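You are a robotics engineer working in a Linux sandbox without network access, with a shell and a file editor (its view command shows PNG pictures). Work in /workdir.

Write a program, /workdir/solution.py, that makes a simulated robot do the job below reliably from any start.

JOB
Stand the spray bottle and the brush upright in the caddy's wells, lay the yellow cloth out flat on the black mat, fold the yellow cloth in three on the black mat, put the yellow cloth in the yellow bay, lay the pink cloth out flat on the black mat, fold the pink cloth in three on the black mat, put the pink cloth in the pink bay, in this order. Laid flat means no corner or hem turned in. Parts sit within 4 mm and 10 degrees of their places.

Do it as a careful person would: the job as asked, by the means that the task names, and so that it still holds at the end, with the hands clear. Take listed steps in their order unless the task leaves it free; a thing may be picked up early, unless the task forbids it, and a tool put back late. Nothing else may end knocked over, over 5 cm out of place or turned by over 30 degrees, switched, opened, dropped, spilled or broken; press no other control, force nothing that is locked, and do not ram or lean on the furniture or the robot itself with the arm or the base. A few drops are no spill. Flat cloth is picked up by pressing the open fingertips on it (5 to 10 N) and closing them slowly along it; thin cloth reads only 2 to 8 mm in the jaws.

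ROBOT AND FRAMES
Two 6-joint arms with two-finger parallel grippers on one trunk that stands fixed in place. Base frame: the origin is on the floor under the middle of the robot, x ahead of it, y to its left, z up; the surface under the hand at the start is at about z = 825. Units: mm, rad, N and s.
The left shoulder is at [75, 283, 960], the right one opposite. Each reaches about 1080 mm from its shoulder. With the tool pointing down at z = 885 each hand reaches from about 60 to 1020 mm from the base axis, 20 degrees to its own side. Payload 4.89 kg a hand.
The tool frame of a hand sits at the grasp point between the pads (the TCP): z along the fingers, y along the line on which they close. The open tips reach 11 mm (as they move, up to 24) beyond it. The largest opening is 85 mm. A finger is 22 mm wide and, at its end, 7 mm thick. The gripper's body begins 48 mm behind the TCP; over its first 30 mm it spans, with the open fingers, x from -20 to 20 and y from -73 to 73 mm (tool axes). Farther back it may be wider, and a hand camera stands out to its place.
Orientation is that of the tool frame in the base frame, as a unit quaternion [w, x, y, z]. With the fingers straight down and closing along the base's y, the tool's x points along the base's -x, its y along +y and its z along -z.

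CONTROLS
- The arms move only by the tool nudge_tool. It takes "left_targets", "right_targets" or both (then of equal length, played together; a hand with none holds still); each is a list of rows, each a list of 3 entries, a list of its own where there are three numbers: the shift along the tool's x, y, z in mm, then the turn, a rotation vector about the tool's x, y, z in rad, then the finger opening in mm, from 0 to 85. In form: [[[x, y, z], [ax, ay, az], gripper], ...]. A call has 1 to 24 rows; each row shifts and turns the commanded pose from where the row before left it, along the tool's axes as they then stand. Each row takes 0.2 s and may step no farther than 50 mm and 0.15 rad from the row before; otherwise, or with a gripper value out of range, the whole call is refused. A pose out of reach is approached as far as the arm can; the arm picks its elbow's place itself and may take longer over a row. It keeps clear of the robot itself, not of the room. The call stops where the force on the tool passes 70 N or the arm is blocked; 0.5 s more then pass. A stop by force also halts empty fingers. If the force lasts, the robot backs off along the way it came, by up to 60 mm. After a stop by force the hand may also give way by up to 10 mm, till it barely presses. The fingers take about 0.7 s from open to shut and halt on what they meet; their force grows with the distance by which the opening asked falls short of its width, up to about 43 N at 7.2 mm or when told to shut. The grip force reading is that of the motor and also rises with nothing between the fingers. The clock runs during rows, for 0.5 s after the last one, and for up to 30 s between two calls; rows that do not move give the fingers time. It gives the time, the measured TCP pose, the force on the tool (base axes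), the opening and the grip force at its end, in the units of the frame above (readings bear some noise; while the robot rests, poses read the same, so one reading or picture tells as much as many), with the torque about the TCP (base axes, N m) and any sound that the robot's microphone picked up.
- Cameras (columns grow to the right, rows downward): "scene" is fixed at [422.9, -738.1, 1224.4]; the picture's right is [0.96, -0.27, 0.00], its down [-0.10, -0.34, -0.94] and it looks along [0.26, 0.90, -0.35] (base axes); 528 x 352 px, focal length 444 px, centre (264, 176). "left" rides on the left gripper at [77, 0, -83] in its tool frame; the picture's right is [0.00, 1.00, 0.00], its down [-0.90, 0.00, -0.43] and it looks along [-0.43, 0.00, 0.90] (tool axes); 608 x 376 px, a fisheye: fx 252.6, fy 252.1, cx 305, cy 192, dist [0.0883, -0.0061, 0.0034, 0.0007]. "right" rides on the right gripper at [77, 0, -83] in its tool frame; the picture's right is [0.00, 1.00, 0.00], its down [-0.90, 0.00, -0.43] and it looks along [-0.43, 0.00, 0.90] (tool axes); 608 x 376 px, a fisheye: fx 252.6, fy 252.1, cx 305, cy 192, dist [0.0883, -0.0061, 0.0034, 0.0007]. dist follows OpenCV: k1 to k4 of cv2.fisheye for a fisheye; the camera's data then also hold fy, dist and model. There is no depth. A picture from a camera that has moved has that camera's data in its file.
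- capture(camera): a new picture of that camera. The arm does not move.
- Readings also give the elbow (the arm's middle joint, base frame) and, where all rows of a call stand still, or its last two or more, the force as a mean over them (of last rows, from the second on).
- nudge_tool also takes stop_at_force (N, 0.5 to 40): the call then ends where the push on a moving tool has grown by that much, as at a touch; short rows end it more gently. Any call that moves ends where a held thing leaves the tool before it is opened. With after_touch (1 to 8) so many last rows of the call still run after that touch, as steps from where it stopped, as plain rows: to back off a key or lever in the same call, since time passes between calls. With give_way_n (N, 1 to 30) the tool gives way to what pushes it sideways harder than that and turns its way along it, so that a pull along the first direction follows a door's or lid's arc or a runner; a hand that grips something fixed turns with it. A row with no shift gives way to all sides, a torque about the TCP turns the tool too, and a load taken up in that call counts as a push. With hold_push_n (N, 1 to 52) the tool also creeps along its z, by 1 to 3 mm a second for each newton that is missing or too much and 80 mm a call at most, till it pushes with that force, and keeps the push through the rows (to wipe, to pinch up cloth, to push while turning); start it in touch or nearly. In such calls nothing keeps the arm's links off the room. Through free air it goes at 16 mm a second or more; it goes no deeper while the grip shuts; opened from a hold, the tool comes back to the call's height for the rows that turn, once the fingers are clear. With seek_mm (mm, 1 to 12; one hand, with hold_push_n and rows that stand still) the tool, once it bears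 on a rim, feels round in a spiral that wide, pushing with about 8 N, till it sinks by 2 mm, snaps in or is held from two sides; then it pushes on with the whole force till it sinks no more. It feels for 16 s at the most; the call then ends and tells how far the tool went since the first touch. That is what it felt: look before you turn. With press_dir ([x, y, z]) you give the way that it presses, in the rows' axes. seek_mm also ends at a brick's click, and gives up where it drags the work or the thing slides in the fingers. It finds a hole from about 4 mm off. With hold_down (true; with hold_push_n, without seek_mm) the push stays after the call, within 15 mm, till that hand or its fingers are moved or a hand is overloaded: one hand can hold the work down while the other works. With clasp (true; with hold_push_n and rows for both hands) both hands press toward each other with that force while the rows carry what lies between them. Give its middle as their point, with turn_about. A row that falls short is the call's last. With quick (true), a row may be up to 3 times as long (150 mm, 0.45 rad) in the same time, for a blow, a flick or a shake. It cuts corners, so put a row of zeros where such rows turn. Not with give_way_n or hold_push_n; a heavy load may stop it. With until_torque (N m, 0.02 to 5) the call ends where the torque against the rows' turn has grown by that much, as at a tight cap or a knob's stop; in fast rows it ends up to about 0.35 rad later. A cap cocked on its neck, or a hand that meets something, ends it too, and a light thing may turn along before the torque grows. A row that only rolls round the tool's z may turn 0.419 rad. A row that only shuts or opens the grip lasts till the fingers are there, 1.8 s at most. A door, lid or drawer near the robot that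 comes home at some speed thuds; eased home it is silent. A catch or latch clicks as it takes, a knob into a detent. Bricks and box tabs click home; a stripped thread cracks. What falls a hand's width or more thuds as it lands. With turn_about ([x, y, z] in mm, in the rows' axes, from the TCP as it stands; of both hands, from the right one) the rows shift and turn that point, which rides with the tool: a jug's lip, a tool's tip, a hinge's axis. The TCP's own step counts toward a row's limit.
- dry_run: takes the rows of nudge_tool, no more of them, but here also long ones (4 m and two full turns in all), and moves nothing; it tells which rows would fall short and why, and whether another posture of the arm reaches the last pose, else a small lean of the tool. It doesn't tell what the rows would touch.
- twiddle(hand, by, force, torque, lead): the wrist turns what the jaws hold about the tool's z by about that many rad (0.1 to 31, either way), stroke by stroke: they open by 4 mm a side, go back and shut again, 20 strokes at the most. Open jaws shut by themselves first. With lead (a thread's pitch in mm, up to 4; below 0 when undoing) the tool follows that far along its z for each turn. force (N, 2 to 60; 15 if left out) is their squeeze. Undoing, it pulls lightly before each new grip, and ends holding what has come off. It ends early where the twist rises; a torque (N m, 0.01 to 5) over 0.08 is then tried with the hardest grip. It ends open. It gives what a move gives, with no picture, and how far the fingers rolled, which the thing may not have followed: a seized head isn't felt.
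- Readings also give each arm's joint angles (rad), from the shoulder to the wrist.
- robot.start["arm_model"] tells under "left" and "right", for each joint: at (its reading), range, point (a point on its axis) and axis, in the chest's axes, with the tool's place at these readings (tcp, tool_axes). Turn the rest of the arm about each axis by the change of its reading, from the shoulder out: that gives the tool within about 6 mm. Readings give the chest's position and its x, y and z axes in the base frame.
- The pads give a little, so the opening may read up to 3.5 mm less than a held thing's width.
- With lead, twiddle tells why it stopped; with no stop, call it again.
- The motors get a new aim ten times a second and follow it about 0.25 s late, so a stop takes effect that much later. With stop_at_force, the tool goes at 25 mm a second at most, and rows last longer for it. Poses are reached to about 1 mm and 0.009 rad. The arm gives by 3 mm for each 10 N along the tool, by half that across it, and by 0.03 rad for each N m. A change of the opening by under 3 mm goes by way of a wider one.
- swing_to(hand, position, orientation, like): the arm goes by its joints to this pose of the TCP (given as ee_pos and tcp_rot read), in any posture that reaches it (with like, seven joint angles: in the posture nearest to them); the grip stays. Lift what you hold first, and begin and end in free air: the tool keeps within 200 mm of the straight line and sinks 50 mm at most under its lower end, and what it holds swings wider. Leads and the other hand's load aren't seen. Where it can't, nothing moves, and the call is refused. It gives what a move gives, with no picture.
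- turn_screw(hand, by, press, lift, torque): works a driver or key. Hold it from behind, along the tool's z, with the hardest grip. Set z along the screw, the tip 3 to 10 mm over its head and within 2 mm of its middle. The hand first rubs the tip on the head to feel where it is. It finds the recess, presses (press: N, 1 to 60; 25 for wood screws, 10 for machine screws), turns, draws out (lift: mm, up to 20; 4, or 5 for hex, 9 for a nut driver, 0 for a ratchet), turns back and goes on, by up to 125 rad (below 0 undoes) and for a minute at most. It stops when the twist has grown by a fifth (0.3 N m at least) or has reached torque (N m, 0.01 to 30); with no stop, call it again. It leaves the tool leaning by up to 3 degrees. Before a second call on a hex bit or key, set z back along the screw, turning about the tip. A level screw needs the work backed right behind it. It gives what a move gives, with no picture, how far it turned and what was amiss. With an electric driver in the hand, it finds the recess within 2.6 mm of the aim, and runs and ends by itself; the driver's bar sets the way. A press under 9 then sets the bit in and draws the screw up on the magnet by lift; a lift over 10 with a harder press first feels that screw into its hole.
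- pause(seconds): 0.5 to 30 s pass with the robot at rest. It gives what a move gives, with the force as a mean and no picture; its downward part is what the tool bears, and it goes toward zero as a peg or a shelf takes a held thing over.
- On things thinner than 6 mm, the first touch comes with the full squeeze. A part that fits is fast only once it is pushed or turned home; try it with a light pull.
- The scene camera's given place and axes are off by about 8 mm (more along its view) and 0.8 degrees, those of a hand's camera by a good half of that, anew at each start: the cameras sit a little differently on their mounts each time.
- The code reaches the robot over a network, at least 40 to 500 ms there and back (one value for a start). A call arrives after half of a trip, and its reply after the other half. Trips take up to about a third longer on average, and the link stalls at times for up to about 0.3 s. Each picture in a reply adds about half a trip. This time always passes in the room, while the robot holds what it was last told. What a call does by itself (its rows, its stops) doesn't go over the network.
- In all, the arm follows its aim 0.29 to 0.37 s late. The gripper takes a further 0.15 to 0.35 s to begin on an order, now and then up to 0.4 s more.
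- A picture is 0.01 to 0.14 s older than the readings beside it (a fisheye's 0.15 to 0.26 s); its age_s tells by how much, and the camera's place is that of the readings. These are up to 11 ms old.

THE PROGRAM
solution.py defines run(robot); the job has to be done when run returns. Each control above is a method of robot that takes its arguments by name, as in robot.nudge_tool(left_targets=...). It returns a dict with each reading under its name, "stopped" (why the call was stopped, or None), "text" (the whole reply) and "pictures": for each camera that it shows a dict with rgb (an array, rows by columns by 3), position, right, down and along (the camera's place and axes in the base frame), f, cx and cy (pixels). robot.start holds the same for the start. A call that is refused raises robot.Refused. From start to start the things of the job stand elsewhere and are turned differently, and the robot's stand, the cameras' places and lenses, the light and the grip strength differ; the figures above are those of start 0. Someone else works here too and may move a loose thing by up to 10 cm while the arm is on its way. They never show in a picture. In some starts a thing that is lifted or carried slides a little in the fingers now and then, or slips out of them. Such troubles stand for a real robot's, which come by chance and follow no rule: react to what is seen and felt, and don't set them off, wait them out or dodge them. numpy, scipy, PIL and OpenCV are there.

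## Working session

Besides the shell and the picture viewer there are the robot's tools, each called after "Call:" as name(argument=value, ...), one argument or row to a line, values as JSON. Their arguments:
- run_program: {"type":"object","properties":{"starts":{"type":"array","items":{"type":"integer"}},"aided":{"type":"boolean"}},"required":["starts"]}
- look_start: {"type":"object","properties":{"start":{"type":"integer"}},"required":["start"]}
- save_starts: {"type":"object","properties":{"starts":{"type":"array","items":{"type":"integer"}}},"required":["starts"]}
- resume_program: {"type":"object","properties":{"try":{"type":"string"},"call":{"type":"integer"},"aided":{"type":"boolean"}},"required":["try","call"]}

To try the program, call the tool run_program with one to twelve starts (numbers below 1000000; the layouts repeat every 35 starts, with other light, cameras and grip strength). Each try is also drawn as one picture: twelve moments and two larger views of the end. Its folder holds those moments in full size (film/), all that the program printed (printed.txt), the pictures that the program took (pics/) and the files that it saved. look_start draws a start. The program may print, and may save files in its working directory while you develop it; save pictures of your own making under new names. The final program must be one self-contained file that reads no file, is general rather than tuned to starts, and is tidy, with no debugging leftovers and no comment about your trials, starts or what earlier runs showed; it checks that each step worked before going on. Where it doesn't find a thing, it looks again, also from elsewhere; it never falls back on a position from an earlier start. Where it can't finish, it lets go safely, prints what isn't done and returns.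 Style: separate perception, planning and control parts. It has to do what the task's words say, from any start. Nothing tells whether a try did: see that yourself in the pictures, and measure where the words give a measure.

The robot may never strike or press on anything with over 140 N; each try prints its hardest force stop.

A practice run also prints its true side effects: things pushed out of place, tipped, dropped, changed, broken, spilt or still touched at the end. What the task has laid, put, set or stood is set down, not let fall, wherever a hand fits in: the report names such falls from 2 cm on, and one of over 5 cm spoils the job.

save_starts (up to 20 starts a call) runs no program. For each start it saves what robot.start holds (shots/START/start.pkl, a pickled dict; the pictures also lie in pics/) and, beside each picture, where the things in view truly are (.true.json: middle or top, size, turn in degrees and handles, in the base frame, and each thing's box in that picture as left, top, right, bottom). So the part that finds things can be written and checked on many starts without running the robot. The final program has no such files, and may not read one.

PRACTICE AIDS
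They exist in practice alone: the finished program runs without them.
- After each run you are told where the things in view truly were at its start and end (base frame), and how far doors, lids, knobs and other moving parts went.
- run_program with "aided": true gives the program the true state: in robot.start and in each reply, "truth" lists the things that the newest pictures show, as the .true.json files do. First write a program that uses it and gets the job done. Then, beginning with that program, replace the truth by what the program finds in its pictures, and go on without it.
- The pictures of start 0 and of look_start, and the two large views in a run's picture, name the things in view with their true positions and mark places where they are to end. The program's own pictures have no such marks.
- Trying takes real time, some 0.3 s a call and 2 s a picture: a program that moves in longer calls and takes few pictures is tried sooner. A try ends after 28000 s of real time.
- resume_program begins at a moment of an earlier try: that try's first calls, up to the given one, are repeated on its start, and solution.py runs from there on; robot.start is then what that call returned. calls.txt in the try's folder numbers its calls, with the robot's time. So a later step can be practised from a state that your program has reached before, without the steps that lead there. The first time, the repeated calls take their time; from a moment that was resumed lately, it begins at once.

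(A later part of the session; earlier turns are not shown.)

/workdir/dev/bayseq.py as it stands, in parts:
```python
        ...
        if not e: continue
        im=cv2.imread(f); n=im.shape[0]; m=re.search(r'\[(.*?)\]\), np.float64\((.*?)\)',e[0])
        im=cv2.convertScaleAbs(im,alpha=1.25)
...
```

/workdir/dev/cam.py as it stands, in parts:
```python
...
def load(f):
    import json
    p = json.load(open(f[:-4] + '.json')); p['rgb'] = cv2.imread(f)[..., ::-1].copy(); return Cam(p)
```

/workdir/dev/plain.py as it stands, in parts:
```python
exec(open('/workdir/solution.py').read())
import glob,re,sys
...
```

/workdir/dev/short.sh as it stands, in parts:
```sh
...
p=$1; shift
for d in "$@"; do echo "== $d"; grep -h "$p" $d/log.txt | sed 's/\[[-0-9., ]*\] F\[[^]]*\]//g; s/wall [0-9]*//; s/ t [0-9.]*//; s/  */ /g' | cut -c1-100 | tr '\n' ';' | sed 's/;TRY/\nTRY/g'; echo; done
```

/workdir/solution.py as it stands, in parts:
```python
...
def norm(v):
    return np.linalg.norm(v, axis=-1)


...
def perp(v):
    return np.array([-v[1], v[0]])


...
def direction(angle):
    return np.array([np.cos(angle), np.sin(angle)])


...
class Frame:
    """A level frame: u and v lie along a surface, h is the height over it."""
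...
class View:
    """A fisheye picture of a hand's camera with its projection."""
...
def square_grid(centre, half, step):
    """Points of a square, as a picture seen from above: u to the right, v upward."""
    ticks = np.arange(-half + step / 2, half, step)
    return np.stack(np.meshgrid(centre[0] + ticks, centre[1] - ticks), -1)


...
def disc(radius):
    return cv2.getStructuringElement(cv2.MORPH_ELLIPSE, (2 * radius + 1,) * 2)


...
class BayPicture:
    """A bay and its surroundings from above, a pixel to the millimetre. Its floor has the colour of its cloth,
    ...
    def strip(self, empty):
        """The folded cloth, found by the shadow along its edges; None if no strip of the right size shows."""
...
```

```bash
cd /workdir && for d in runs/025_*; do echo "== $d"; grep -E "^(INBAY|NUDGE|LAYBACK|HANG|STRIP|PASS|DONE| over|   strip)" $d/log.txt | sed -e 's/np.float64//g; s/array//g; s/Strip(centre=.*angle=[^)]*))//' | tr '\n' '|' | sed -e 's/wall [0-9]*//g; s/  */ /g' | cut -c1-900; echo; done
```

```text
== runs/025_start1215
STRIP|HANG [-12. 4.] | over t 1504.8 l w6.8 r w3.4 | strip [12. 30. 50. 26.]|INBAY (([-6.5, -6.5]), (0.0)) True |NUDGE| strip [15. 36. 24. 47.]|INBAY (([-5.5, -3.5]), (0.0)) True |NUDGE| strip [ 3. 36. 12. 44.]|INBAY (([-4.5, -2.1]), (1.0)) True |DONE yellow t 1540.8 |PASS t 1549.5 |

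== runs/025_start1216
STRIP|STRIP|HANG [-18. 10.] | over t 391.0 l w6.4 r w6.9 | strip [13. 48. 37. 35.]|INBAY (([ 0.5, -2. ]), (-1.0)) True |DONE yellow t 404.3 |STRIP|HANG [-0. 10.] | over t 573.3 l w3.3 r w3.3 | strip [28. 43. 44. 18.]|INBAY (([-1.5, 1. ]), (-1.0)) True |DONE pink t 587.0 |PASS t 587.0 | strip [13. 46. 34. 32.]|INBAY (([-0. , -2.5]), (-1.0)) True | strip [29. 40. 43. 16.]|INBAY (([-1.5, 1. ]), (-1.0)) True |

== runs/025_start1217
STRIP|HANG [-12. 6.] | over t 450.7 l w5.0 r w3.9 | strip [29. 50. 29. 45.]|INBAY (([ 1.5, -0. ]), (-1.0)) True |DONE yellow t 464.5 |STRIP|HANG [14. 4.] | over t 653.3 l w3.9 r w4.1 | strip [31. 57. 52. 56.]|INBAY (([ 1.1, -4.5]), (1.0)) True |NUDGE| strip [32. 53. 29. 65.]|INBAY (([ 0., -1.]), (1.0)) True |DONE pink t 678.0 |PASS t 678.0 | strip [33. 46. 28. 48.]|INBAY (([1. , 0.5]), (-1.0)) True | strip [29. 58. 29. 66.]|INBAY (([0., 0.]), (1.0)) True |

== runs/025_start1218
STRIP|HANG [-0. 8.] | over t 462.1 l w3.2 r w4.5 | strip [14. 45. 65. 44.]|INBAY (([ 2.8, -5.1]), (-2.0)) True |NUDGE| strip [24. 35. 48. 37.]|INBAY (([ 3.4, -2.1]), (-2.0)) True |DONE yellow t 487.4 |STRIP|HANG [ 14. -14.] | over t 1459.8 l w3.8 r w4.0 | strip [19. 60. 29. 36.]|INBAY (([5.5, 0.9]), (4.0)) True |NUDGE| strip [35. 36. 58. 32.]|INBAY (([2., 0.]), (1.0)) True |DONE pink t 1484.7 |PASS t 1484.7 | strip [24. 41. 52. 44.]|INBAY (([ 3.4, -3.1]), (-2.0)) True | strip [32. 34. 61. 27.]|INBAY (([ 2. , -0.5]), (1.0)) True |

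== runs/025_start1219
STRIP|HANG [10. 62.] |LAYBACK|STRIP|HANG [ 16. -14.] | over t 391.0 l w5.7 r w4.2 | strip [ 1. 19. 29. 17.]|INBAY (([18.5, 1. ]), (3.0)) True |NUDGE| strip [10. 21. 10. 29.]|INBAY (([-17. , 1.7]), (1.0)) True |NUDGE| strip [ 6. 28. 8. 23.]|INBAY (([-0.2, 3.5]), (12.0)) True |DONE yellow t 428.6 |STRIP|HANG [12. 10.] | over t 884.0 l w3.3 r w2.8 | strip [ 7. 43. 35. 35.]|INBAY (([-0.5, -1.5]), (-1.0)) True |DONE pink t 898.7 |PASS t 898.7 | strip [ 7. 27. 11. 28.]|INBAY (([-0.2, 3.5]), (12.0)) True |NUDGE| strip [ 6. 27. 12. 26.]|INBAY (([0.7, 3.7]), (12.0)) True | strip [ 6. 36. 31. 33.]|INBAY (([-0.5, -1.5]), (-1.0)) True |

== runs/025_start1220
STRIP|HANG [-6. 2.] | over t 336.2 l w2.7 r w2.8 | strip [28. 34. 75. 55.]|INBAY (([-11.2, -9.3]), (-1.0)) True |NUDGE| strip [42. 38. 19. 55.]|INBAY (([-8.6, -2.9]), (-1.0)) True |NUDGE| strip [38. 52. 17. 42.]|INBAY (([-1.5, 0. ]), (0.0)) True |DONE yellow t 372.4 |STRIP|HANG [ 8. -2.] | over t 634.8 l w3.0 r w2.4 | strip [33. 50. 33. 35.]|INBAY (([-3.6, 0.8]), (4.0)) True |DONE pink t 648.9 |PASS t 648.9 | strip [45. 42. 20. 41.]|INBAY (([-0.9, -5. ]), (1.0)) True | strip [32. 49. 32. 39.]|INBAY (([-3.6, 1.3]), (4.0)) True |

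== runs/025_start1221
STRIP|HANG [-8. 24.] | over t 393.8 l w2.9 r w3.3 | strip [21. 42. 46. 48.]|INBAY (([ 4.1, -5.9]), (1.0)) True |NUDGE| strip [17. 67. 52. 52.]|INBAY (([ 1.4, -4. ]), (-2.0)) True |DONE yellow t 421.9 |STRIP|HANG [ 4. -0.] | over t 742.4 l w2.8 r w2.7 | strip [28. 48. 43. 55.]|INBAY (([5.5, 0.1]), (1.0)) True |NUDGE| strip [33. 98. 46. 62.]|INBAY (([4.5, 2.6]), (1.0)) True |DONE pink t 770.1 |PASS t 770.1 | strip [25. 69. 53. 56.]|INBAY (([ 1.3, -4.5]), (-2.0)) True | strip [34. 98. 43. 65.]|INBAY (([5. , 1.6]), (1.0)) True |

== runs/025_start1222
STRIP|HANG [-8. 22.] | over t 320.4 l w3.1 r w3.5 | strip [17. 41. 54. 51.]|INBAY (([ 8. , -8.5]), (0.0)) True |NUDGE| strip [16. 55. 37. 64.]|INBAY (([ 3.3, -2.4]), (-6.0)) True |DONE yellow t 343.0 |STRIP|HANG [-2. 2.] | over t 534.0 l w5.4 r w7.3 | strip [13. 55. 35. 73.]|INBAY (([-1.5, 1.5]), (0.0)) True |DONE pink t 547.9 |PASS t 547.9 | strip [16. 58. 41. 62.]|INBAY (([ 3.3, -1.9]), (-6.0)) True | strip [20. 51. 39. 64.]|INBAY (([-1., 2.]), (0.0)) True |

== runs/025_start1223
STRIP|HANG [4. 8.] | over t 399.3 l w2.4 r w3.2 | strip [11. 47. 17. 91.]|INBAY (([ 2. , -0.5]), (0.0)) True |DONE yellow t 413.8 |STRIP|STRIP|HANG [-12. 8.] | over t 728.2 l w10.8 r w4.4 | strip [30. 14. 33. 16.]|INBAY (([-13., -8.]), (0.0)) True |NUDGE| strip [22. 14. 31. 20.]|INBAY (([-7.8, -4.9]), (3.0)) True |NUDGE| strip [ 7. 44. 27. 34.]|INBAY (([ 7., -4.]), (-8.0)) True |DONE pink t 770.8 |PASS t 770.8 | strip [ 3. 49. 18. 75.]|INBAY (([3.5, 0.9]), (-1.0)) True | strip [ 6. 43. 23. 34.]|INBAY (([ 6. , -3.9]), (-8.0)) True |NUDGE| strip [13. 21. 36. 29.]|INBAY (([-6. , -4.5]), (0.0)) True |

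== runs/025_start1224
STRIP|HANG [-2. -2.] | over t 1181.1 l w3.3 r w6.9 | strip [17. 55. 29. 75.]|INBAY (([-0.5, -1. ]), (-1.0)) True |DONE yellow t 1194.9 |PASS t 1573.9 |

== runs/025_start1225
STRIP|STRIP|HANG [-4. 6.] | over t 381.2 l w5.1 r w2.8 | strip [15. 61. 61. 66.]|INBAY (([5. , 0.3]), (-2.0)) True |NUDGE| strip [ 0. 47. 41. 66.]|INBAY (([-0.5, -0.5]), (0.0)) True |DONE yellow t 406.8 |STRIP|STRIP|HANG [ 4. -6.] | over t 640.5 l w3.3 r w3.7 | strip [18. 60. 19. 52.]|INBAY (([ 3.7, -3.3]), (3.0)) True |NUDGE| strip [36. 53. 22. 48.]|INBAY (([-2., 0.]), (0.0)) True |DONE pink t 670.7 |PASS t 670.7 | strip [ 3. 41. 38. 67.]|INBAY (([-1. , -0.5]), (0.0)) True | strip [34. 55. 20. 50.]|INBAY (([-2. , 0.5]), (0.0)) True |

== runs/025_start1226
STRIP|HANG [-2. -8.] | over t 342.4 l w2.7 r w7.6 | strip [20. 30. 32. 57.]|INBAY (([ 0.4, -2. ]), (-4.0)) True |DONE yellow t 357.4 |STRIP|HANG [-20. -2.] | over t 543.4 l w4.0 r w4.5 | strip [14. 69. 44. 47.]|INBAY (([16.5, -2.7]), (1.0)) True |NUDGE| strip [19. 21. 36. 56.]|INBAY (([8. , 0.5]), (0.0)) True |NUDGE| strip [3. 7. 2. 5.]|INBAY None False |PASS t 663.3 |
```

```bash
cd /workdir && python3 dev/bayseq.py 025
```

```text
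(no output)
```

View /tmp/a.png

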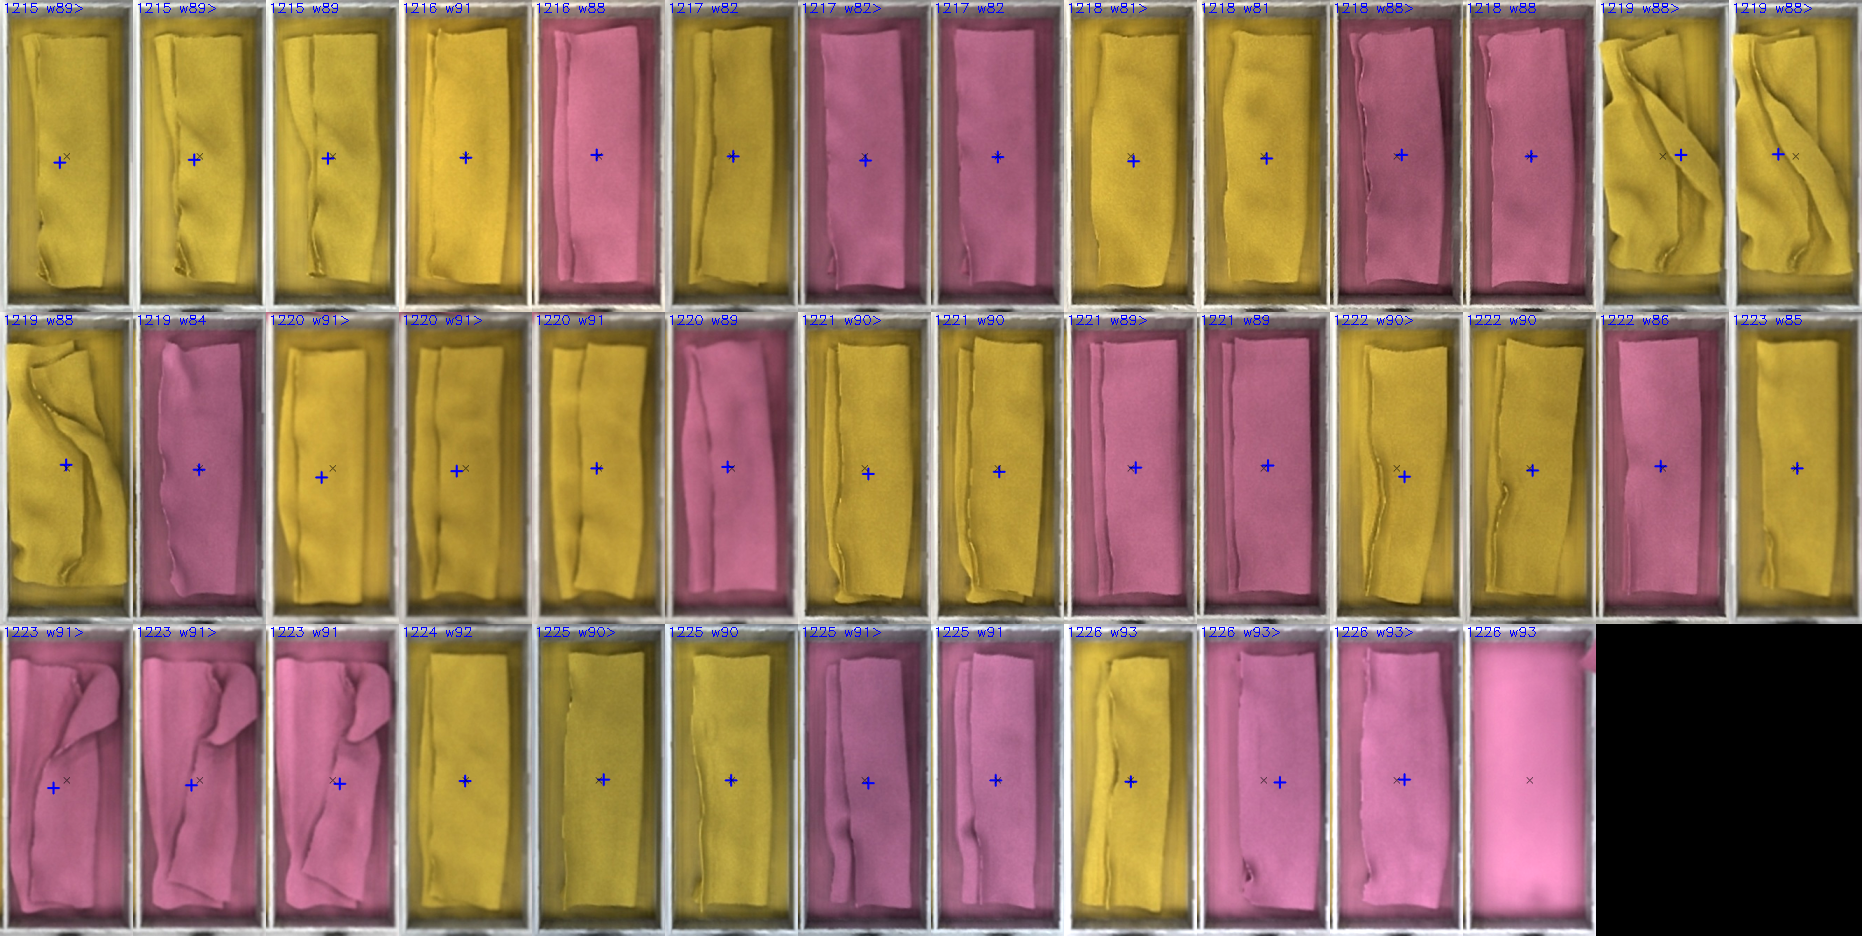

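```bash
cd /workdir && cat > dev/neat.py <<'E'
exec(open('/workdir/solution.py').read())
import glob,re,sys,pickle
log=lambda *a:None
rows=[]
for d in sorted(sum((glob.glob('/workdir/runs/%s_*'%r) for r in sys.argv[1:]),[])):
    fs=sorted(glob.glob(d+'/bay*.pkl')); empties={}
    for f in fs:
        vd,o,yaw,colour,t=pickle.load(open(f,'rb')); v=View.__new__(View); v.__dict__.update(vd)
        P=BayPicture(v,Frame(o,yaw))
        if colour not in empties: empties[colour]=P; continue
        s=P.strip(empties[colour])
        if s is None: empties[colour]=P if np.abs(P.light-empties[colour].light)[60:320,140:240].std()<0.06 else empties[colour]; continue
        rows.append((d[14:17]+d[-4:]+':'+f[-6:-4],P.rgb,s))
pickle.dump([(a,b,tuple(c)) for a,b,c in rows],open('/tmp/neat.pk','wb')); print(len(rows))
E
time python3 dev/neat.py 021 022 023 024 025
cat > dev/neat2.py <<'E'
exec(open('/workdir/solution.py').read())
import pickle
rows=pickle.load(open('/tmp/neat.pk','rb')); grid=square_grid((0,0),190,1.0); out=[]
for name,rgb,(c,a) in rows:
    red=cv2.GaussianBlur(rgb[...,0].astype(np.float32),(0,0),1)
    loc=(grid-c)@np.array([direction(a),perp(direction(a))]).T
    zone=(loc[...,0]>0)&(loc[...,0]<28)&(np.abs(loc[...,1])<110)
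    depth=cv2.morphologyEx(red,cv2.MORPH_BLACKHAT,disc(7))/np.median(red[zone])
    out.append((int(((depth>0.07)&zone).sum()),name,rgb,zone,depth))
out.sort(key=lambda o:-o[0]); print([o[0] for o in out])
ims=[]
for n,name,rgb,zone,depth in out[:42]:
    im=cv2.convertScaleAbs(rgb[...,::-1].copy(),alpha=1.2); cs=cv2.findContours(zone.astype(np.uint8),0,1)[0]; cv2.drawContours(im,cs,-1,(255,0,0),1)
    im=im[40:340,125:255].copy(); cv2.putText(im,'%s %d'%(name,n),(1,10),0,0.4,(255,0,0),1); ims.append(im)
cv2.imwrite('/tmp/a.png',np.vstack([np.hstack(ims[i:i+14]) for i in range(0,len(ims),14)]))
E
python3 dev/neat2.py
```

```text
283
[1840, 1575, 1565, 1552, 1541, 1456, 1260, 1175, 1157, 1084, 1068, 1061, 1047, 1033, 969, 964, 908, 903, 801, 790, 759, 743, 696, 687, 639, 636, 619, 553, 549, 494, 415, 412, 352, 251, 246, 204, 189, 116, 102, 99, 95, 91, 90, 90, 83, 78, 52, 39, 35, 35, 33, 33, 32, 24, 24, 19, 19, 18, 17, 17, 16, 16, 16, 14, 11, 10, 10, 8, 7, 6, 6, 5, 5, 5, 5, 4, 4, 2, 2, 1, 1, 1, 0, 0, 0, 0, 0, 0, 0, 0, 0, 0, 0, 0, 0, 0, 0, 0, 0, 0, 0, 0, 0, 0, 0, 0, 0, 0, 0, 0, 0, 0, 0, 0, 0, 0, 0, 0, 0, 0, 0, 0, 0, 0, 0, 0, 0, 0, 0, 0, 0, 0, 0, 0, 0, 0, 0, 0, 0, 0, 0, 0, 0, 0, 0, 0, 0, 0, 0, 0, 0, 0, 0, 0, 0, 0, 0, 0, 0, 0, 0, 0, 0, 0, 0, 0, 0, 0, 0, 0, 0, 0, 0, 0, 0, 0, 0, 0, 0, 0, 0, 0, 0, 0, 0, 0, 0, 0, 0, 0, 0, 0, 0, 0, 0, 0, 0, 0, 0, 0, 0, 0, 0, 0, 0, 0, 0, 0, 0, 0, 0, 0, 0, 0, 0, 0, 0, 0, 0, 0, 0, 0, 0, 0, 0, 0, 0, 0, 0, 0, 0, 0, 0, 0, 0, 0, 0, 0, 0, 0, 0, 0, 0, 0, 0, 0, 0, 0, 0, 0, 0, 0, 0, 0, 0, 0, 0, 0, 0, 0, 0, 0, 0, 0, 0, 0, 0, 0, 0, 0, 0, 0, 0, 0, 0, 0, 0, 0, 0, 0, 0, 0, 0]
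real	0m27.973s
user	0m27.792s
sys	0m3.768s
```

View /tmp/a.png

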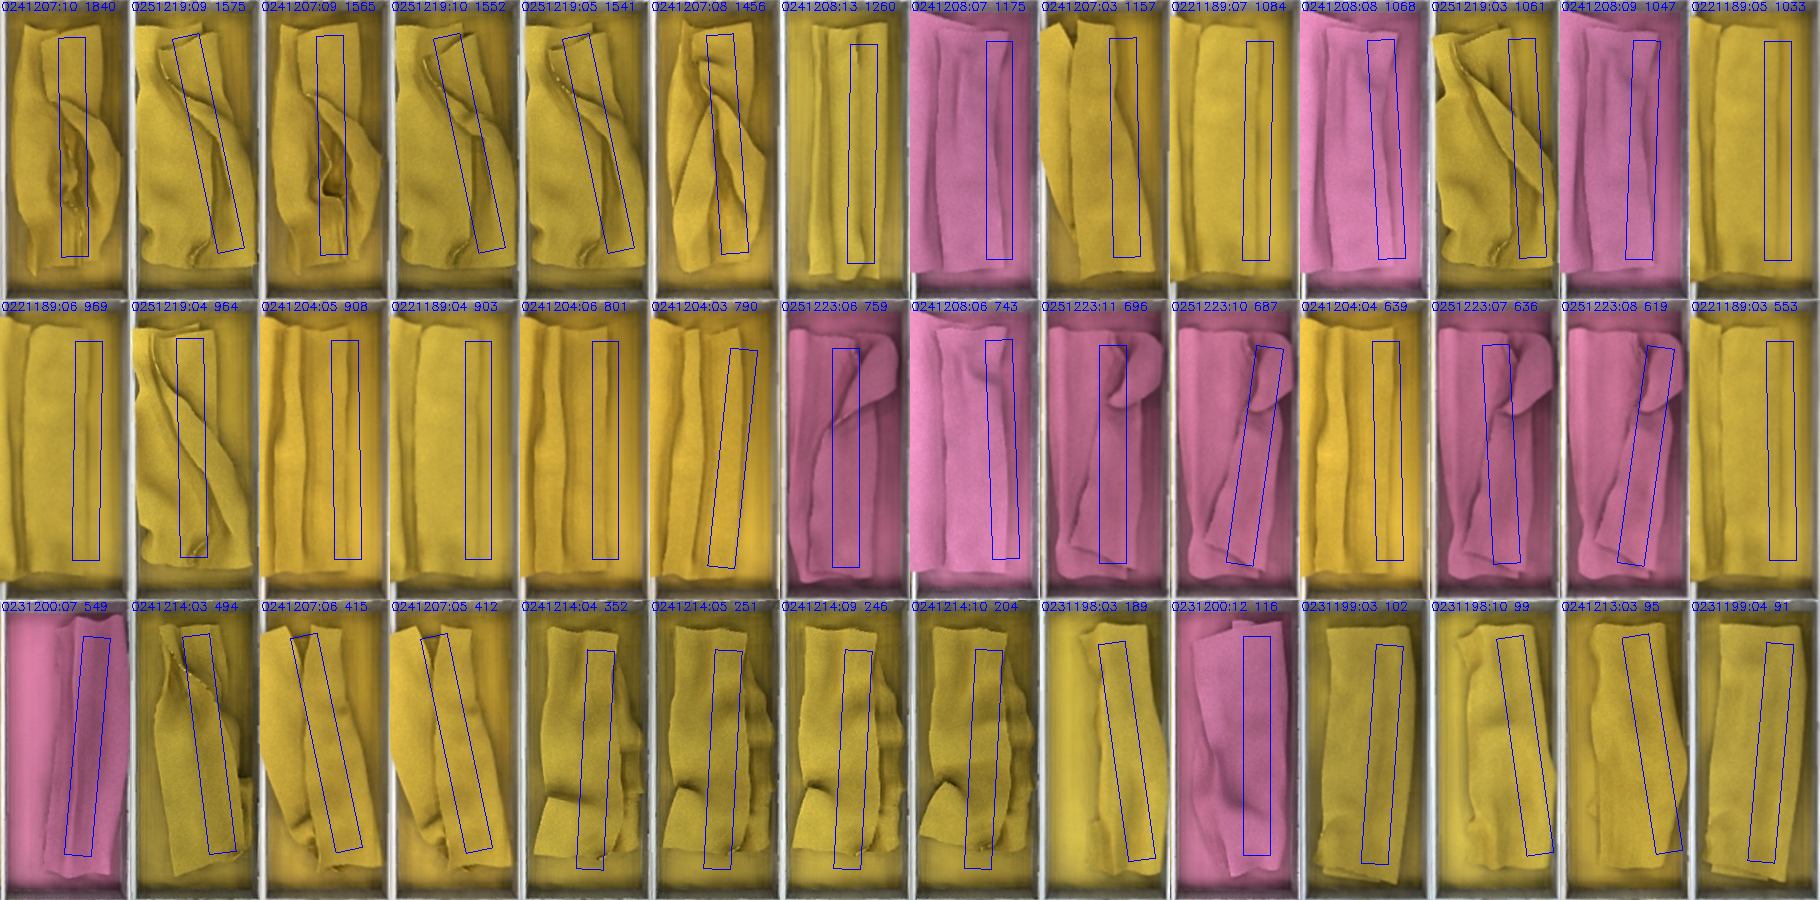

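```bash
cd /workdir && for d in runs/022_* runs/023_* runs/024_* runs/025_*; do if grep -qE "LAYBACK|AGAIN" $d/log.txt; then echo "== $d"; awk '/^FOLDED/{f=$0} /^STRIP/{if(f)print f; f=""; s=1} s&&/^ pinched/{print; s=0} /^(INBAY|LAYBACK|HANG|AGAIN|OPEN|DONE|FORCED| over|FETCH)/{print}' $d/log.txt | sed -e 's/np.float64//g; s/array//g; s/TRUE.*//; s/ t [0-9.]*//; s/FOLDED \[[^]]*\]/F/; s/AGAIN \[[^]]*\]/AGAIN/; s/pinched/p/; s/True//; s/[()]//g' | tr '\n' '|' | sed -e 's/wall [0-9]*//g; s/  */ /g' | cut -c1-700; echo; fi; done
```

```text
== runs/022_start1183
F [ 89. 255.] -4.8 5.6 | p l w3.3 r w3.3 |HANG [-10. -6.] | over l w3.3 r w3.3 |INBAY [1., 1.], 0.0 |DONE yellow |F [ 79. 251.] 13.1 12.1 | p l w2.3 r w2.8 |AGAIN [ 81. 253.] 14.0 16.5 False |

== runs/023_start1191
FORCED flap left|FORCED flap right|F [ 91. 253.] 4.6 4.1 | p l w2.0 r w1.9 |FORCED weak|HANG [76. 76.] |LAYBACK|AGAIN [109. 251.] -7.7 5.7 False |OPEN [-0. -1.]|F [ 81. 249.] 1.8 3.9 | p l w9.1 r w3.9 |HANG [60. 6.] |LAYBACK|AGAIN [ 91. 250.] 3.7 19.2 False |OPEN [-0. -1.]|F [ 84. 253.] -4.7 2.7 | p l w3.1 r w12.4 |HANG [-4. 10.] | over l w3.1 r w12.4 |INBAY [-0.1, -1. ], -3.0 |DONE yellow |FORCED flap right|F [ 81. 250.] -2.3 4.5 | p l w10.9 r w2.7 |HANG [68. 42.] |LAYBACK|AGAIN [ 87. 251.] -1.3 5.6 | p l w2.9 r w2.1 |FORCED weak|HANG [ 0. 70.] |LAYBACK|AGAIN [ 85. 248.] 4.9 11.7 False |OPEN [-0. -1.]|

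== runs/023_start1193
FORCED flap left|FORCED flap right|F [ 81. 253.] -2.7 3.7 | p l w2.3 r w4.4 |FORCED weak|HANG [50. 4.] |LAYBACK|AGAIN [ 93. 255.] 7.3 11.8 False |OPEN [-0. -1.]|F [ 80. 252.] -2.8 4.1 | p l w3.6 r w6.3 |HANG [-2. 10.] | over l w3.6 r w6.3 |INBAY [-5.9, -1.3], 3.0 |INBAY [0.1, 2.5], -2.0 |DONE yellow |FORCED flap left|F [ 86. 255.] 4.2 5.7 | p l w1.9 r w3.0 |FORCED weak|HANG [76. -6.] |LAYBACK|AGAIN [102. 253.] 11.5 20.9 False |OPEN [-0. -1.]|F [ 84. 251.] -1.7 5.9 | p l w3.7 r w4.1 |HANG [ 12. -12.] | over l w3.7 r w4.1 |INBAY [-6. , -2.1], 1.0 |INBAY [-3.5, -2. ], 0.0 |DONE pink |INBAY [0.1, 1.5], -2.0 |INBAY [ 0.5, -1.5], 0.0 |

== runs/023_start1195
FORCED flap right|F [ 90. 252.] 2.5 3.2 | p l w3.5 r w8.4 |HANG [-22. 64.] |LAYBACK|AGAIN [ 96. 238.] -18.0 15.8 False |OPEN [-0. -1.]|F [ 82. 251.] -6.3 5.0 | p l w3.3 r w3.6 |HANG [-8. 2.] | over l w3.3 r w3.6 |INBAY [-0.5, -7. ], 0.0 |INBAY [ 0.5, -0. ], -1.0 |DONE yellow |FORCED flap left|FORCED flap right|F [ 85. 257.] 1.5 4.6 | p l w2.4 r w0.0 |AGAIN [ 88. 257.] 15.4 4.9 | p l w2.7 r w3.0 |HANG [4. 2.] | over l w2.7 r w3.0 |INBAY [4. , 0.1], 2.0 |INBAY [1. , 0.5], 0.0 |DONE pink |INBAY [0.5, 0.5], -1.0 |INBAY [1. , 0.5], 0.0 |

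== runs/023_start1196
FORCED flap left|FORCED flap right|F [ 86. 255.] -0.1 5.1 | p l w2.7 r w4.1 |HANG [62. -2.] |LAYBACK|AGAIN [ 89. 256.] 5.3 19.7 False |OPEN [-0. -1.]|F [ 84. 251.] -0.2 6.5 | p l w3.4 r w3.9 |HANG [2. 6.] | over l w3.4 r w3.9 |INBAY [-3.4, 2.2], -4.0 |INBAY [ 3.5, -0.5], 0.0 |DONE yellow |FORCED flap left|F [ 84. 252.] -0.3 5.3 | p l w6.8 r w3.0 |HANG [26. -6.] | over l w5.9 r w3.0 |INBAY [ 8.9, -1.8], -2.0 |INBAY [ 3. , -0.7], -3.0 |DONE pink |INBAY [ 4.5, -0.5], 0.0 |INBAY [ 4. , -0.2], -3.0 |

== runs/023_start1197
FORCED flap left|FORCED flap right|F [ 90. 256.] -6.1 6.4 | p l w4.3 r w1.9 |FORCED weak|HANG [ 4. 74.] |LAYBACK|AGAIN [ 89. 253.] -10.7 15.9 False |OPEN [-0. -1.]|F [ 90. 251.] -3.3 4.4 | p l w4.4 r w3.2 |HANG [ 4. -10.] | over l w4.0 r w3.2 |INBAY [-1.5, 0.4], 2.0 |DONE yellow |

== runs/023_start1198
FORCED flap left|FORCED flap right|F [ 81. 251.] -0.7 5.7 | p l w8.0 r w1.9 |FORCED weak|HANG [22. 40.] | over l w7.6 r w1.9 |INBAY [ 7.9, -2.6], 7.0 |INBAY [17.6, 0.3], 6.0 |INBAY [13.3, 2.7], 5.0 |DONE yellow |FORCED flap left|F [ 89. 255.] -6.0 8.7 | p l w1.3 r w2.9 |FORCED weak|HANG [78. -8.] |LAYBACK|AGAIN [ 91. 258.] 5.3 16.6 False |OPEN [-0. -1.]|OPEN False|F [ 81. 252.] 0.9 5.6 | p l w4.1 r w6.1 |HANG [-4. -8.] | over l w4.1 r w6.1 |INBAY [-1. , 1.5], 0.0 |DONE pink |INBAY [16.3, 2.3], 8.0 |INBAY [7.8, 3.2], 5.0 |INBAY [-1. , 1.5], 0.0 |

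== runs/023_start1199
FORCED flap left|F [ 80. 252.] 4.1 5.9 | p l w2.9 r w3.7 |HANG [54. 0.] |LAYBACK|AGAIN [ 84. 255.] 10.0 10.6 | p l w9.2 r w3.9 |HANG [-6. 2.] | over l w9.2 r w3.0 |INBAY [ 3.2, -3.7], -4.0 |INBAY [ 1.9, -1.7], -5.0 |DONE yellow |OPEN [-0. -1.]|

== runs/023_start1200
FORCED flap right|F [ 89. 253.] -6.1 6.4 | p l w3.2 r w2.5 |HANG [-0. 78.] |LAYBACK|AGAIN [ 90. 252.] -6.4 9.7 | p l w2.7 r w2.8 |HANG [14. 20.] | over l w2.7 r w2.8 |INBAY [ 2.9, -3.1], -1.0 |INBAY [-1.5, -0.9], -2.0 |DONE yellow |OPEN [-0. -1.]|FORCED flap left|FORCED flap right|F [ 81. 251.] -1.4 4.7 | p l w6.6 r w2.3 |FORCED weak|HANG [18. 40.] | over l w6.4 r w2.3 |INBAY [8. , 4.8], -5.0 |INBAY [17.9, 5.8], -4.0 |INBAY [14.4, 1.8], 3.0 |DONE pink |INBAY [-1.5, -0.9], -2.0 |INBAY [14.4, 1.8], 3.0 |INBAY [8., 4.], 0.0 |

== runs/023_start1201
FORCED flap left|FORCED flap right|F [ 87. 252.] 1.7 5.6 | p l w2.9 r w2.3 |FORCED weak|HANG [56. 40.] |LAYBACK|AGAIN [ 80. 254.] -7.2 6.1 | p l w2.2 r w3.2 |AGAIN [ 81. 254.] -15.2 5.7 | p l w4.3 r w3.3 |HANG [-10. 8.] | over l w4.3 r w3.3 |INBAY [1.7, 6.9], -6.0 |INBAY [0.5, 0.5], -4.0 |DONE yellow |FORCED flap left|F [ 84. 254.] -1.0 5.0 | p l w2.1 r w4.4 |FORCED weak|HANG [ 84. -16.] |LAYBACK|AGAIN [ 87. 255.] 6.6 20.0 False |OPEN [-0. -1.]|

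== runs/024_start1203
FORCED relay|FORCED flap left|FORCED flap right|F [ 87. 254.] 7.8 5.0 | p l w2.3 r w6.6 |FORCED weak|HANG [50. 4.] |LAYBACK|AGAIN [ 98. 251.] 0.6 5.3 False | p l w2.3 r w2.0 |AGAIN [ 95. 250.] 11.2 10.2 | p l w2.8 r w2.6 |HANG [-10. 62.] | over l w2.8 r w2.6 |INBAY [17.8, 4.3], -4.0 |INBAY [ 1.9, -2.6], -2.0 |DONE yellow |

== runs/024_start1204
FORCED relay|OPEN [-0. -1.]|FORCED flap right|F [ 80. 252.] 10.2 6.9 | p l w9.2 r w2.6 |HANG [78. 62.] |LAYBACK|AGAIN [103. 247.] -4.0 11.1 False | p l w2.0 r w2.0 |FORCED weak|HANG [76. 60.] |LAYBACK|AGAIN [ 99. 251.] 15.4 15.8 False | p l w3.6 r w2.3 |HANG [34. 46.] | over l w3.6 r w2.3 |INBAY [ 3.8, -6.9], -6.0 False |INBAY [ 9. , -1.3], 1.0 False |INBAY [ 7.5, -0.4], 1.0 False |FETCH [208. -21.]|F [ 82. 254.] 5.4 4.5 | p l w2.8 r w4.4 |HANG [ 20. -16.] | over l w2.8 r w4.4 |INBAY [2.5, 5. ], 0.0 |INBAY [1.5, 2. ], 0.0 |DONE yellow |

== runs/024_start1205
FORCED relay|FORCED flap right|F [ 84. 252.] 3.3 3.9 | p l w3.1 r w2.4 |HANG [ 8. 56.] |LAYBACK|AGAIN [ 80. 256.] -8.0 6.1 | p l w4.7 r w3.1 |HANG [-12. 8.] | over l w4.7 r w3.1 |INBAY [ 0.4, -3.5], -1.0 |DONE yellow |

== runs/024_start1206
FORCED relay|FORCED flap right|F [ 86. 250.] 3.8 5.3 | p l w4.3 r w1.9 |FORCED weak|HANG [-14. 74.] |LAYBACK|AGAIN [ 85. 254.] 1.5 10.4 | p l w4.4 r w6.8 |HANG [-10. 6.] | over l w4.4 r w6.8 |INBAY [-2.9, -4.6], 1.0 |INBAY [-0.5, -0.5], 1.0 |DONE yellow |FORCED relay|OPEN False|

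== runs/024_start1207
FORCED relay|FORCED flap right|F [ 88. 253.] -0.8 3.5 | p l w4.5 r w2.1 |FORCED weak|HANG [70. 68.] |LAYBACK|AGAIN [ 89. 242.] 1.1 18.3 False | p l w2.5 r w2.8 |HANG [ 52. -12.] |LAYBACK|AGAIN [ 88. 247.] -0.7 12.8 False | p l w3.3 r w2.9 |HANG [62. -8.] | over l w1.5 r w2.9 |INBAY [6. , 2.1], 1.0 False |INBAY [-17.7, 1.8], 4.0 False |INBAY [-11.5, 3.7], 12.0 False |FETCH [232. -12.]|OPEN False|OPEN [-0. -1.]|F [ 93. 250.] 3.7 7.4 | p l w2.5 r w5.7 |HANG [ 4. -2.] | over l w2.5 r w5.7 |INBAY [-1.3, 4.9], 4.0 |INBAY [-7.1, 4.4], 1.0 |INBAY [-5.5, 2.4], 1.0 |DONE yellow |FORCED flap left|FORCED flap right|F [ 81. 256.] -10.9 3.6 | p l w6.5 r w2.2 |FORCED weak|HANG [10. 48.] |LAYBACK|AGAIN [103

== runs/024_start1208
FORCED relay|FORCED flap right|F [ 87. 251.] 2.4 7.3 | p l w4.0 r w3.0 |HANG [-8. 58.] |LAYBACK|AGAIN [ 81. 255.] -9.5 7.0 | p l w4.1 r w2.8 |HANG [-4. 10.] | over l w4.1 r w2.8 |INBAY [ 2.4, -2.6], -2.0 |DONE yellow |FORCED relay|FORCED flap left|FORCED flap right|F [ 82. 252.] 3.8 3.8 | p l w2.7 r w2.3 |FORCED weak|HANG [42. 36.] |LAYBACK|AGAIN [ 95. 254.] -6.1 11.6 False | p l w1.5 r w10.3 |AGAIN [ 88. 251.] -12.9 5.6 | p l w3.0 r w11.4 |HANG [34. 46.] | over l w3.0 r w11.4 |INBAY [13., -0.], 2.0 False |INBAY [ 8.5, -0.6], 3.0 False |INBAY [ 7.5, -0.1], 3.0 False |FETCH [329. 109.]|F [ 85. 253.] -6.6 5.2 | p l w4.0 r w4.0 |HANG [ 2. -8.] | over l w4.0 r w4.0 |INBAY [-6.2, -4.9], 4.0 |INBA

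== runs/024_start1209
FORCED relay|FORCED flap left|FORCED flap right|F [ 90. 252.] 0.2 2.9 | p l w2.3 r w2.2 |FORCED weak|HANG [62. 68.] |LAYBACK|AGAIN [ 82. 263.] -4.9 14.7 False |OPEN [-0. -1.]|OPEN False|F [ 92. 250.] 8.8 3.8 | p l w2.7 r w2.7 |HANG [22. 6.] | over l w2.7 r w2.7 |INBAY [-2., -1.], 1.0 |DONE yellow |

== runs/024_start1210
FORCED relay|FORCED flap right|F [ 82. 253.] -2.4 3.9 | p l w3.6 r w2.3 |FORCED weak|HANG [-8. 76.] |LAYBACK|AGAIN [ 87. 249.] -2.0 9.3 | p l w3.9 r w2.1 |AGAIN [ 80. 253.] -2.6 7.6 | p l w4.7 r w3.3 |HANG [-16. 0.] | over l w4.7 r w3.3 |INBAY [ 0.5, -8.5], 0.0 |INBAY [ 1.5, -2. ], -1.0 |DONE yellow |FORCED relay|FORCED flap left|FORCED flap right|F [ 91. 252.] 2.2 4.3 | p l w1.5 r w1.7 |FORCED weak|HANG [84. 80.] |LAYBACK|AGAIN [ 92. 255.] -12.7 8.2 | p l w1.7 r w0.0 |AGAIN [ 85. 254.] -12.1 7.6 | p l w3.3 r w2.7 |HANG [-10. 22.] | over l w3.0 r w2.9 |INBAY [ 0.7, -5.5], -3.0 |INBAY [-1.6, -1.4], -5.0 |DONE pink |INBAY [ 1.5, -2. ], -1.0 |INBAY [-2.1, -1.3], -5.0 |

== runs/024_start1212
FORCED relay|FORCED flap left|FORCED flap right|F [ 80. 252.] -2.9 4.6 | p l w4.3 r w3.1 |HANG [ 4. 50.] |LAYBACK|AGAIN [103. 253.] 2.8 30.6 False |OPEN [-0. -1.]|

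== runs/024_start1213
FORCED relay|FORCED flap left|FORCED flap right|F [ 83. 252.] -2.4 3.8 | p l w2.4 r w2.9 |HANG [46. 38.] |LAYBACK|AGAIN [ 82. 259.] -8.3 7.9 | p l w2.3 r w2.0 |FORCED weak|HANG [42. 34.] |LAYBACK|AGAIN [ 87. 258.] -1.6 11.5 False | p l w6.6 r w2.0 |HANG [-10. 60.] | over l w5.7 r w2.0 |INBAY [12.7, 3.3], 8.0 |INBAY [ 4.8, -2.4], 7.0 |INBAY [-0.6, 2. ], 4.0 |DONE yellow |FORCED flap left|F [ 81. 252.] -4.9 5.4 | p l w6.7 r w4.3 |HANG [12. -6.] | over l w6.4 r w4.3 |INBAY [8.5, 4. ], 0.0 |INBAY [1., 1.], -1.0 |DONE pink |INBAY [-0.1, 2. ], 4.0 |INBAY [1., 1.], -1.0 |

== runs/024_start1214
FORCED relay|FORCED flap right|F [ 87. 247.] -6.8 8.0 | p l w3.2 r w0.0 |AGAIN [ 81. 246.] -3.0 10.4 | p l w4.8 r w2.1 |FORCED weak|HANG [-12. -4.] | over l w4.8 r w2.1 |INBAY [0.5, 4.1], 7.0 |INBAY [-3.5, -9.3], -3.0 |INBAY [-6. , -9.2], -3.0 |DONE yellow |FORCED relay|FORCED flap left|FORCED flap right|F [ 84. 255.] -3.7 3.2 | p l w2.4 r w7.0 |HANG [42. 10.] |LAYBACK|AGAIN [ 88. 257.] 3.5 11.5 False | p l w3.6 r w3.2 |HANG [ 2. -2.] | over l w3.6 r w3.2 |INBAY [-0.5, -0. ], 2.0 |DONE pink |INBAY [-6. , -9.2], -3.0 |INBAY [-5.5, -8.7], -3.0 |INBAY [-0. , 0.5], 3.0 |

== runs/025_start1216
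F [ 91. 250.] -0.8 4.4 | p l w2.2 r w6.8 |AGAIN [ 87. 253.] -1.0 7.1 | p l w6.4 r w6.9 |HANG [-18. 10.] | over l w6.4 r w6.9 |INBAY [ 0.5, -2. ], -1.0 |DONE yellow |F [ 88. 256.] -12.9 6.3 | p l w3.3 r w3.3 |HANG [-0. 10.] | over l w3.3 r w3.3 |INBAY [-1.5, 1. ], -1.0 |DONE pink |INBAY [-0. , -2.5], -1.0 |INBAY [-1.5, 1. ], -1.0 |

== runs/025_start1219
F [ 88. 247.] -1.9 9.6 | p l w4.4 r w10.0 |HANG [10. 62.] |LAYBACK|AGAIN [ 96. 245.] -10.1 16.5 False | p l w5.7 r w4.2 |HANG [ 16. -14.] | over l w5.7 r w4.2 |INBAY [18.5, 1. ], 3.0 |INBAY [-17. , 1.7], 1.0 |INBAY [-0.2, 3.5], 12.0 |DONE yellow |OPEN [-0. -1.]|F [ 84. 251.] 5.5 10.5 | p l w3.3 r w2.8 |HANG [12. 10.] | over l w3.3 r w2.8 |INBAY [-0.5, -1.5], -1.0 |DONE pink |INBAY [-0.2, 3.5], 12.0 |INBAY [0.7, 3.7], 12.0 |INBAY [-0.5, -1.5], -1.0 |

== runs/025_start1223
F [ 85. 252.] -4.9 4.2 | p l w2.4 r w3.2 |HANG [4. 8.] | over l w2.4 r w3.2 |INBAY [ 2. , -0.5], 0.0 |DONE yellow |OPEN False|F [ 91. 255.] -3.0 6.2 | p l w2.3 r w2.9 |AGAIN [ 86. 256.] -5.3 5.9 | p l w10.8 r w4.4 |HANG [-12. 8.] | over l w10.8 r w4.4 |INBAY [-13., -8.], 0.0 |INBAY [-7.8, -4.9], 3.0 |INBAY [ 7., -4.], -8.0 |DONE pink |INBAY [3.5, 0.9], -1.0 |INBAY [ 6. , -3.9], -8.0 |INBAY [-6. , -4.5], 0.0 |

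== runs/025_start1225
F [ 90. 252.] -5.5 2.5 | p l w4.5 r w1.7 |AGAIN [ 83. 252.] -7.7 4.7 | p l w5.1 r w2.8 |HANG [-4. 6.] | over l w5.1 r w2.8 |INBAY [5. , 0.3], -2.0 |INBAY [-0.5, -0.5], 0.0 |DONE yellow |F [ 91. 253.] 0.8 5.3 | p l w2.3 r w4.0 |AGAIN [ 81. 249.] -2.5 7.4 | p l w3.3 r w3.7 |HANG [ 4. -6.] | over l w3.3 r w3.7 |INBAY [ 3.7, -3.3], 3.0 |INBAY [-2., 0.], 0.0 |DONE pink |INBAY [-1. , -0.5], 0.0 |INBAY [-2. , 0.5], 0.0 |
```

```bash
cd /workdir && for r in 021 022 023 024 025; do grep -h "^SCOOP_PUSH" runs/${r}_start*/solution.py | uniq | cut -c1-50; done; python3 - <<'E'
import glob,re,numpy as np
for run in ('021','022','023','024','025'):
    R={'yellow':[],'pink':[]}
    for d in sorted(glob.glob('runs/%s_*'%run)):
        first=False
        for l in open(d+'/log.txt'):
            if l.startswith('CLOTH'): c=l.split()[1]
            if l.startswith(' bedded'): first=True
            if l.startswith('INBAY') and first:
                first=False; m=re.search(r'\[(.*?)\]',l)
                if m and 'None' not in l: R[c].append(np.array(m[1].split(','),float))
    for c in R: A=np.array(R[c]); print(run,c,len(A),np.median(A,0),(np.linalg.norm(A,axis=1)<4).mean().round(2))
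E
sed -n 60,110p src/32_grips.py; grep -n "def top_flap" -A16 src/32_grips.py
```

```text
SCOOP_PUSH = np.array([10.0, -1.0])               
SCOOP_PUSH = np.array([10.0, -1.0])               
SCOOP_PUSH = np.array([10.0, -1.0])               
021 yellow 12 [-0.3 -3.3] 0.33
021 pink 10 [3.2  0.95] 0.4
022 yellow 12 [ 0.8  -2.05] 0.42
022 pink 8 [ 0.3 -3. ] 0.12
023 yellow 11 [-0.1 -1. ] 0.36
023 pink 7 [8.  0.1] 0.14
024 yellow 12 [1.45 0.55] 0.25
024 pink 5 [0.7 0. ] 0.2
025 yellow 12 [ 1.75 -2.  ] 0.42
025 pink 10 [ 0.3 -0.7] 0.4
            return []
        yaws = self.mat.yaw + heading(rim.inward) + np.pi * (np.arange(-3, 3) + 0.5)
        options = [Pinch(at, rim.inward, yaw, lean, opening, rim.trust, rim.inward)
                   for yaw in sorted(yaws, key=lambda yaw: abs(yaw - arm_heading(hand, above)))
                   if in_roll_range(hand, above, yaw)]
        return [p for p in options if self.obstacles.room(hand, self.pose(p)) > LEAST_ROOM]

    def corner_pinches(self, hand, corner, may_lean=False):
        """The pinches that close along either hem of a corner, as cloth pleats best that way."""
        options = []
        for side, bend in zip((-1, 1), corner.bends):
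            along, aside = turned(corner.inward, side * deg(45)), turned(corner.inward, -side * deg(45))
            rim = Corner(corner.at + CORNER_MARGIN * aside, along, corner.trust - 0.02 * min(bend, 4))
            options += [pinch._replace(bisector=corner.inward) for pinch in
                        self.pinches(hand, rim, CORNER_LIP + CORNER_OPENING / 2, CORNER_OPENING, may_lean)]
        return options

    def single(self, outline, rng):
        """The left hand's pinch that most likely takes a corner; None if it reaches no rim."""
        options = []
        for corner in outline.corners:
            options += self.corner_pinches(LEFT, corner, True) if corner.trust > 0.25 else []
        rims = [outline.rim_point(i) for i in range(0, len(outline.points), 30) if not outline.hidden[i]]
        for rim in outline.corners + rims:
            options += self.pinches(LEFT, rim._replace(trust=0.0), 30.0, 40.0, True)

        def merit(pinch):
            facing = direction(pinch.yaw - self.mat.yaw) @ turned(pinch.bisector, deg(45))
            return (pinch.trust + norm(pinch.at - outline.centre) / 600 - norm(pinch.lean) / 3 + 0.04 * facing
                    - self.trail_turn(pinch)[1] + rng.uniform(0, 0.03))
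        return max(options, key=merit, default=None)

    def trail_turn(self, pinch, offset=0.0):
        """The left hand's turn that lets the cloth trail behind its corner, and its cost."""
        best = heading(-V) - heading(pinch.bisector) + offset
        turns = [(wrap(best) + k * np.pi, 0.3 * (k % 2)) for k in range(-2, 3)]
        return min(((turn, cost + 0.02 * abs(turn)) for turn, cost in turns
                    if all(in_roll_range(LEFT, self.mat.world((0, v)), pinch.yaw + turn) for v in (-110, 250))),
                   key=lambda option: option[1])

    def hem(self, outline, best_side, rng):
        """The best lay that starts with pinching two sure corners of one hem; None if there is none.

        best_side is the way toward the hem that should rather be taken, or zero.
        """
        sure, options = [corner for corner in outline.corners if corner.trust > SURE], []
        for a, b in permutations(sure, 2):
            merit = pair_merit(a.trust, b.trust, norm(a.at - b.at))
            lay = merit > 0.25 and self.lay(self.corner_pinches(LEFT, a), self.corner_pinches(RIGHT, b))
            if lay:
                liked = unit(a.at + b.at - 2 * outline.centre) @ best_side
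114:    def top_flap(self, box):
115-        """The lay that opens a strip: both hands pinch its top flap alone, well within the near edge."""
116-        options = {}
117-        for hand in HANDS:
118-            rim = Corner(box.hem_point(0, -1, SIDE[hand] * (box.size[1] / 2 - CORNER_MARGIN - 4)), box.axes[0], 1.0)
119-            options[hand] = [pinch._replace(bisector=box.inward((-1, SIDE[hand])))
120-                             for pinch in self.pinches(hand, rim, FLAP_LIP + CORNER_OPENING / 2, CORNER_OPENING)]
121-        return self.lay(options[LEFT], options[RIGHT])
122-
123-    def second(self, outline, held, may_be_opposite, least_trust):
124-        """The lay for the right hand taking the corner opposite the left hand's, or else the next one."""
125-        for opposite in (True, False)[not may_be_opposite:]:
126-            near, far = (NEXT_CORNER, 340.0) if opposite else (135.0, NEXT_CORNER + 30 * (not may_be_opposite))
127-            for corner in sorted(outline.corners, key=lambda corner: -corner.trust):
128-                if corner.trust >= least_trust - 0.15 * opposite and near <= norm(corner.at - held.at) < far:
129-                    toward = self.mat.along(unit(corner.at - held.at))[:2]
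130-                    leaning = [held._replace(lean=angle * toward) for angle in deg([0, 14, 28])]
```

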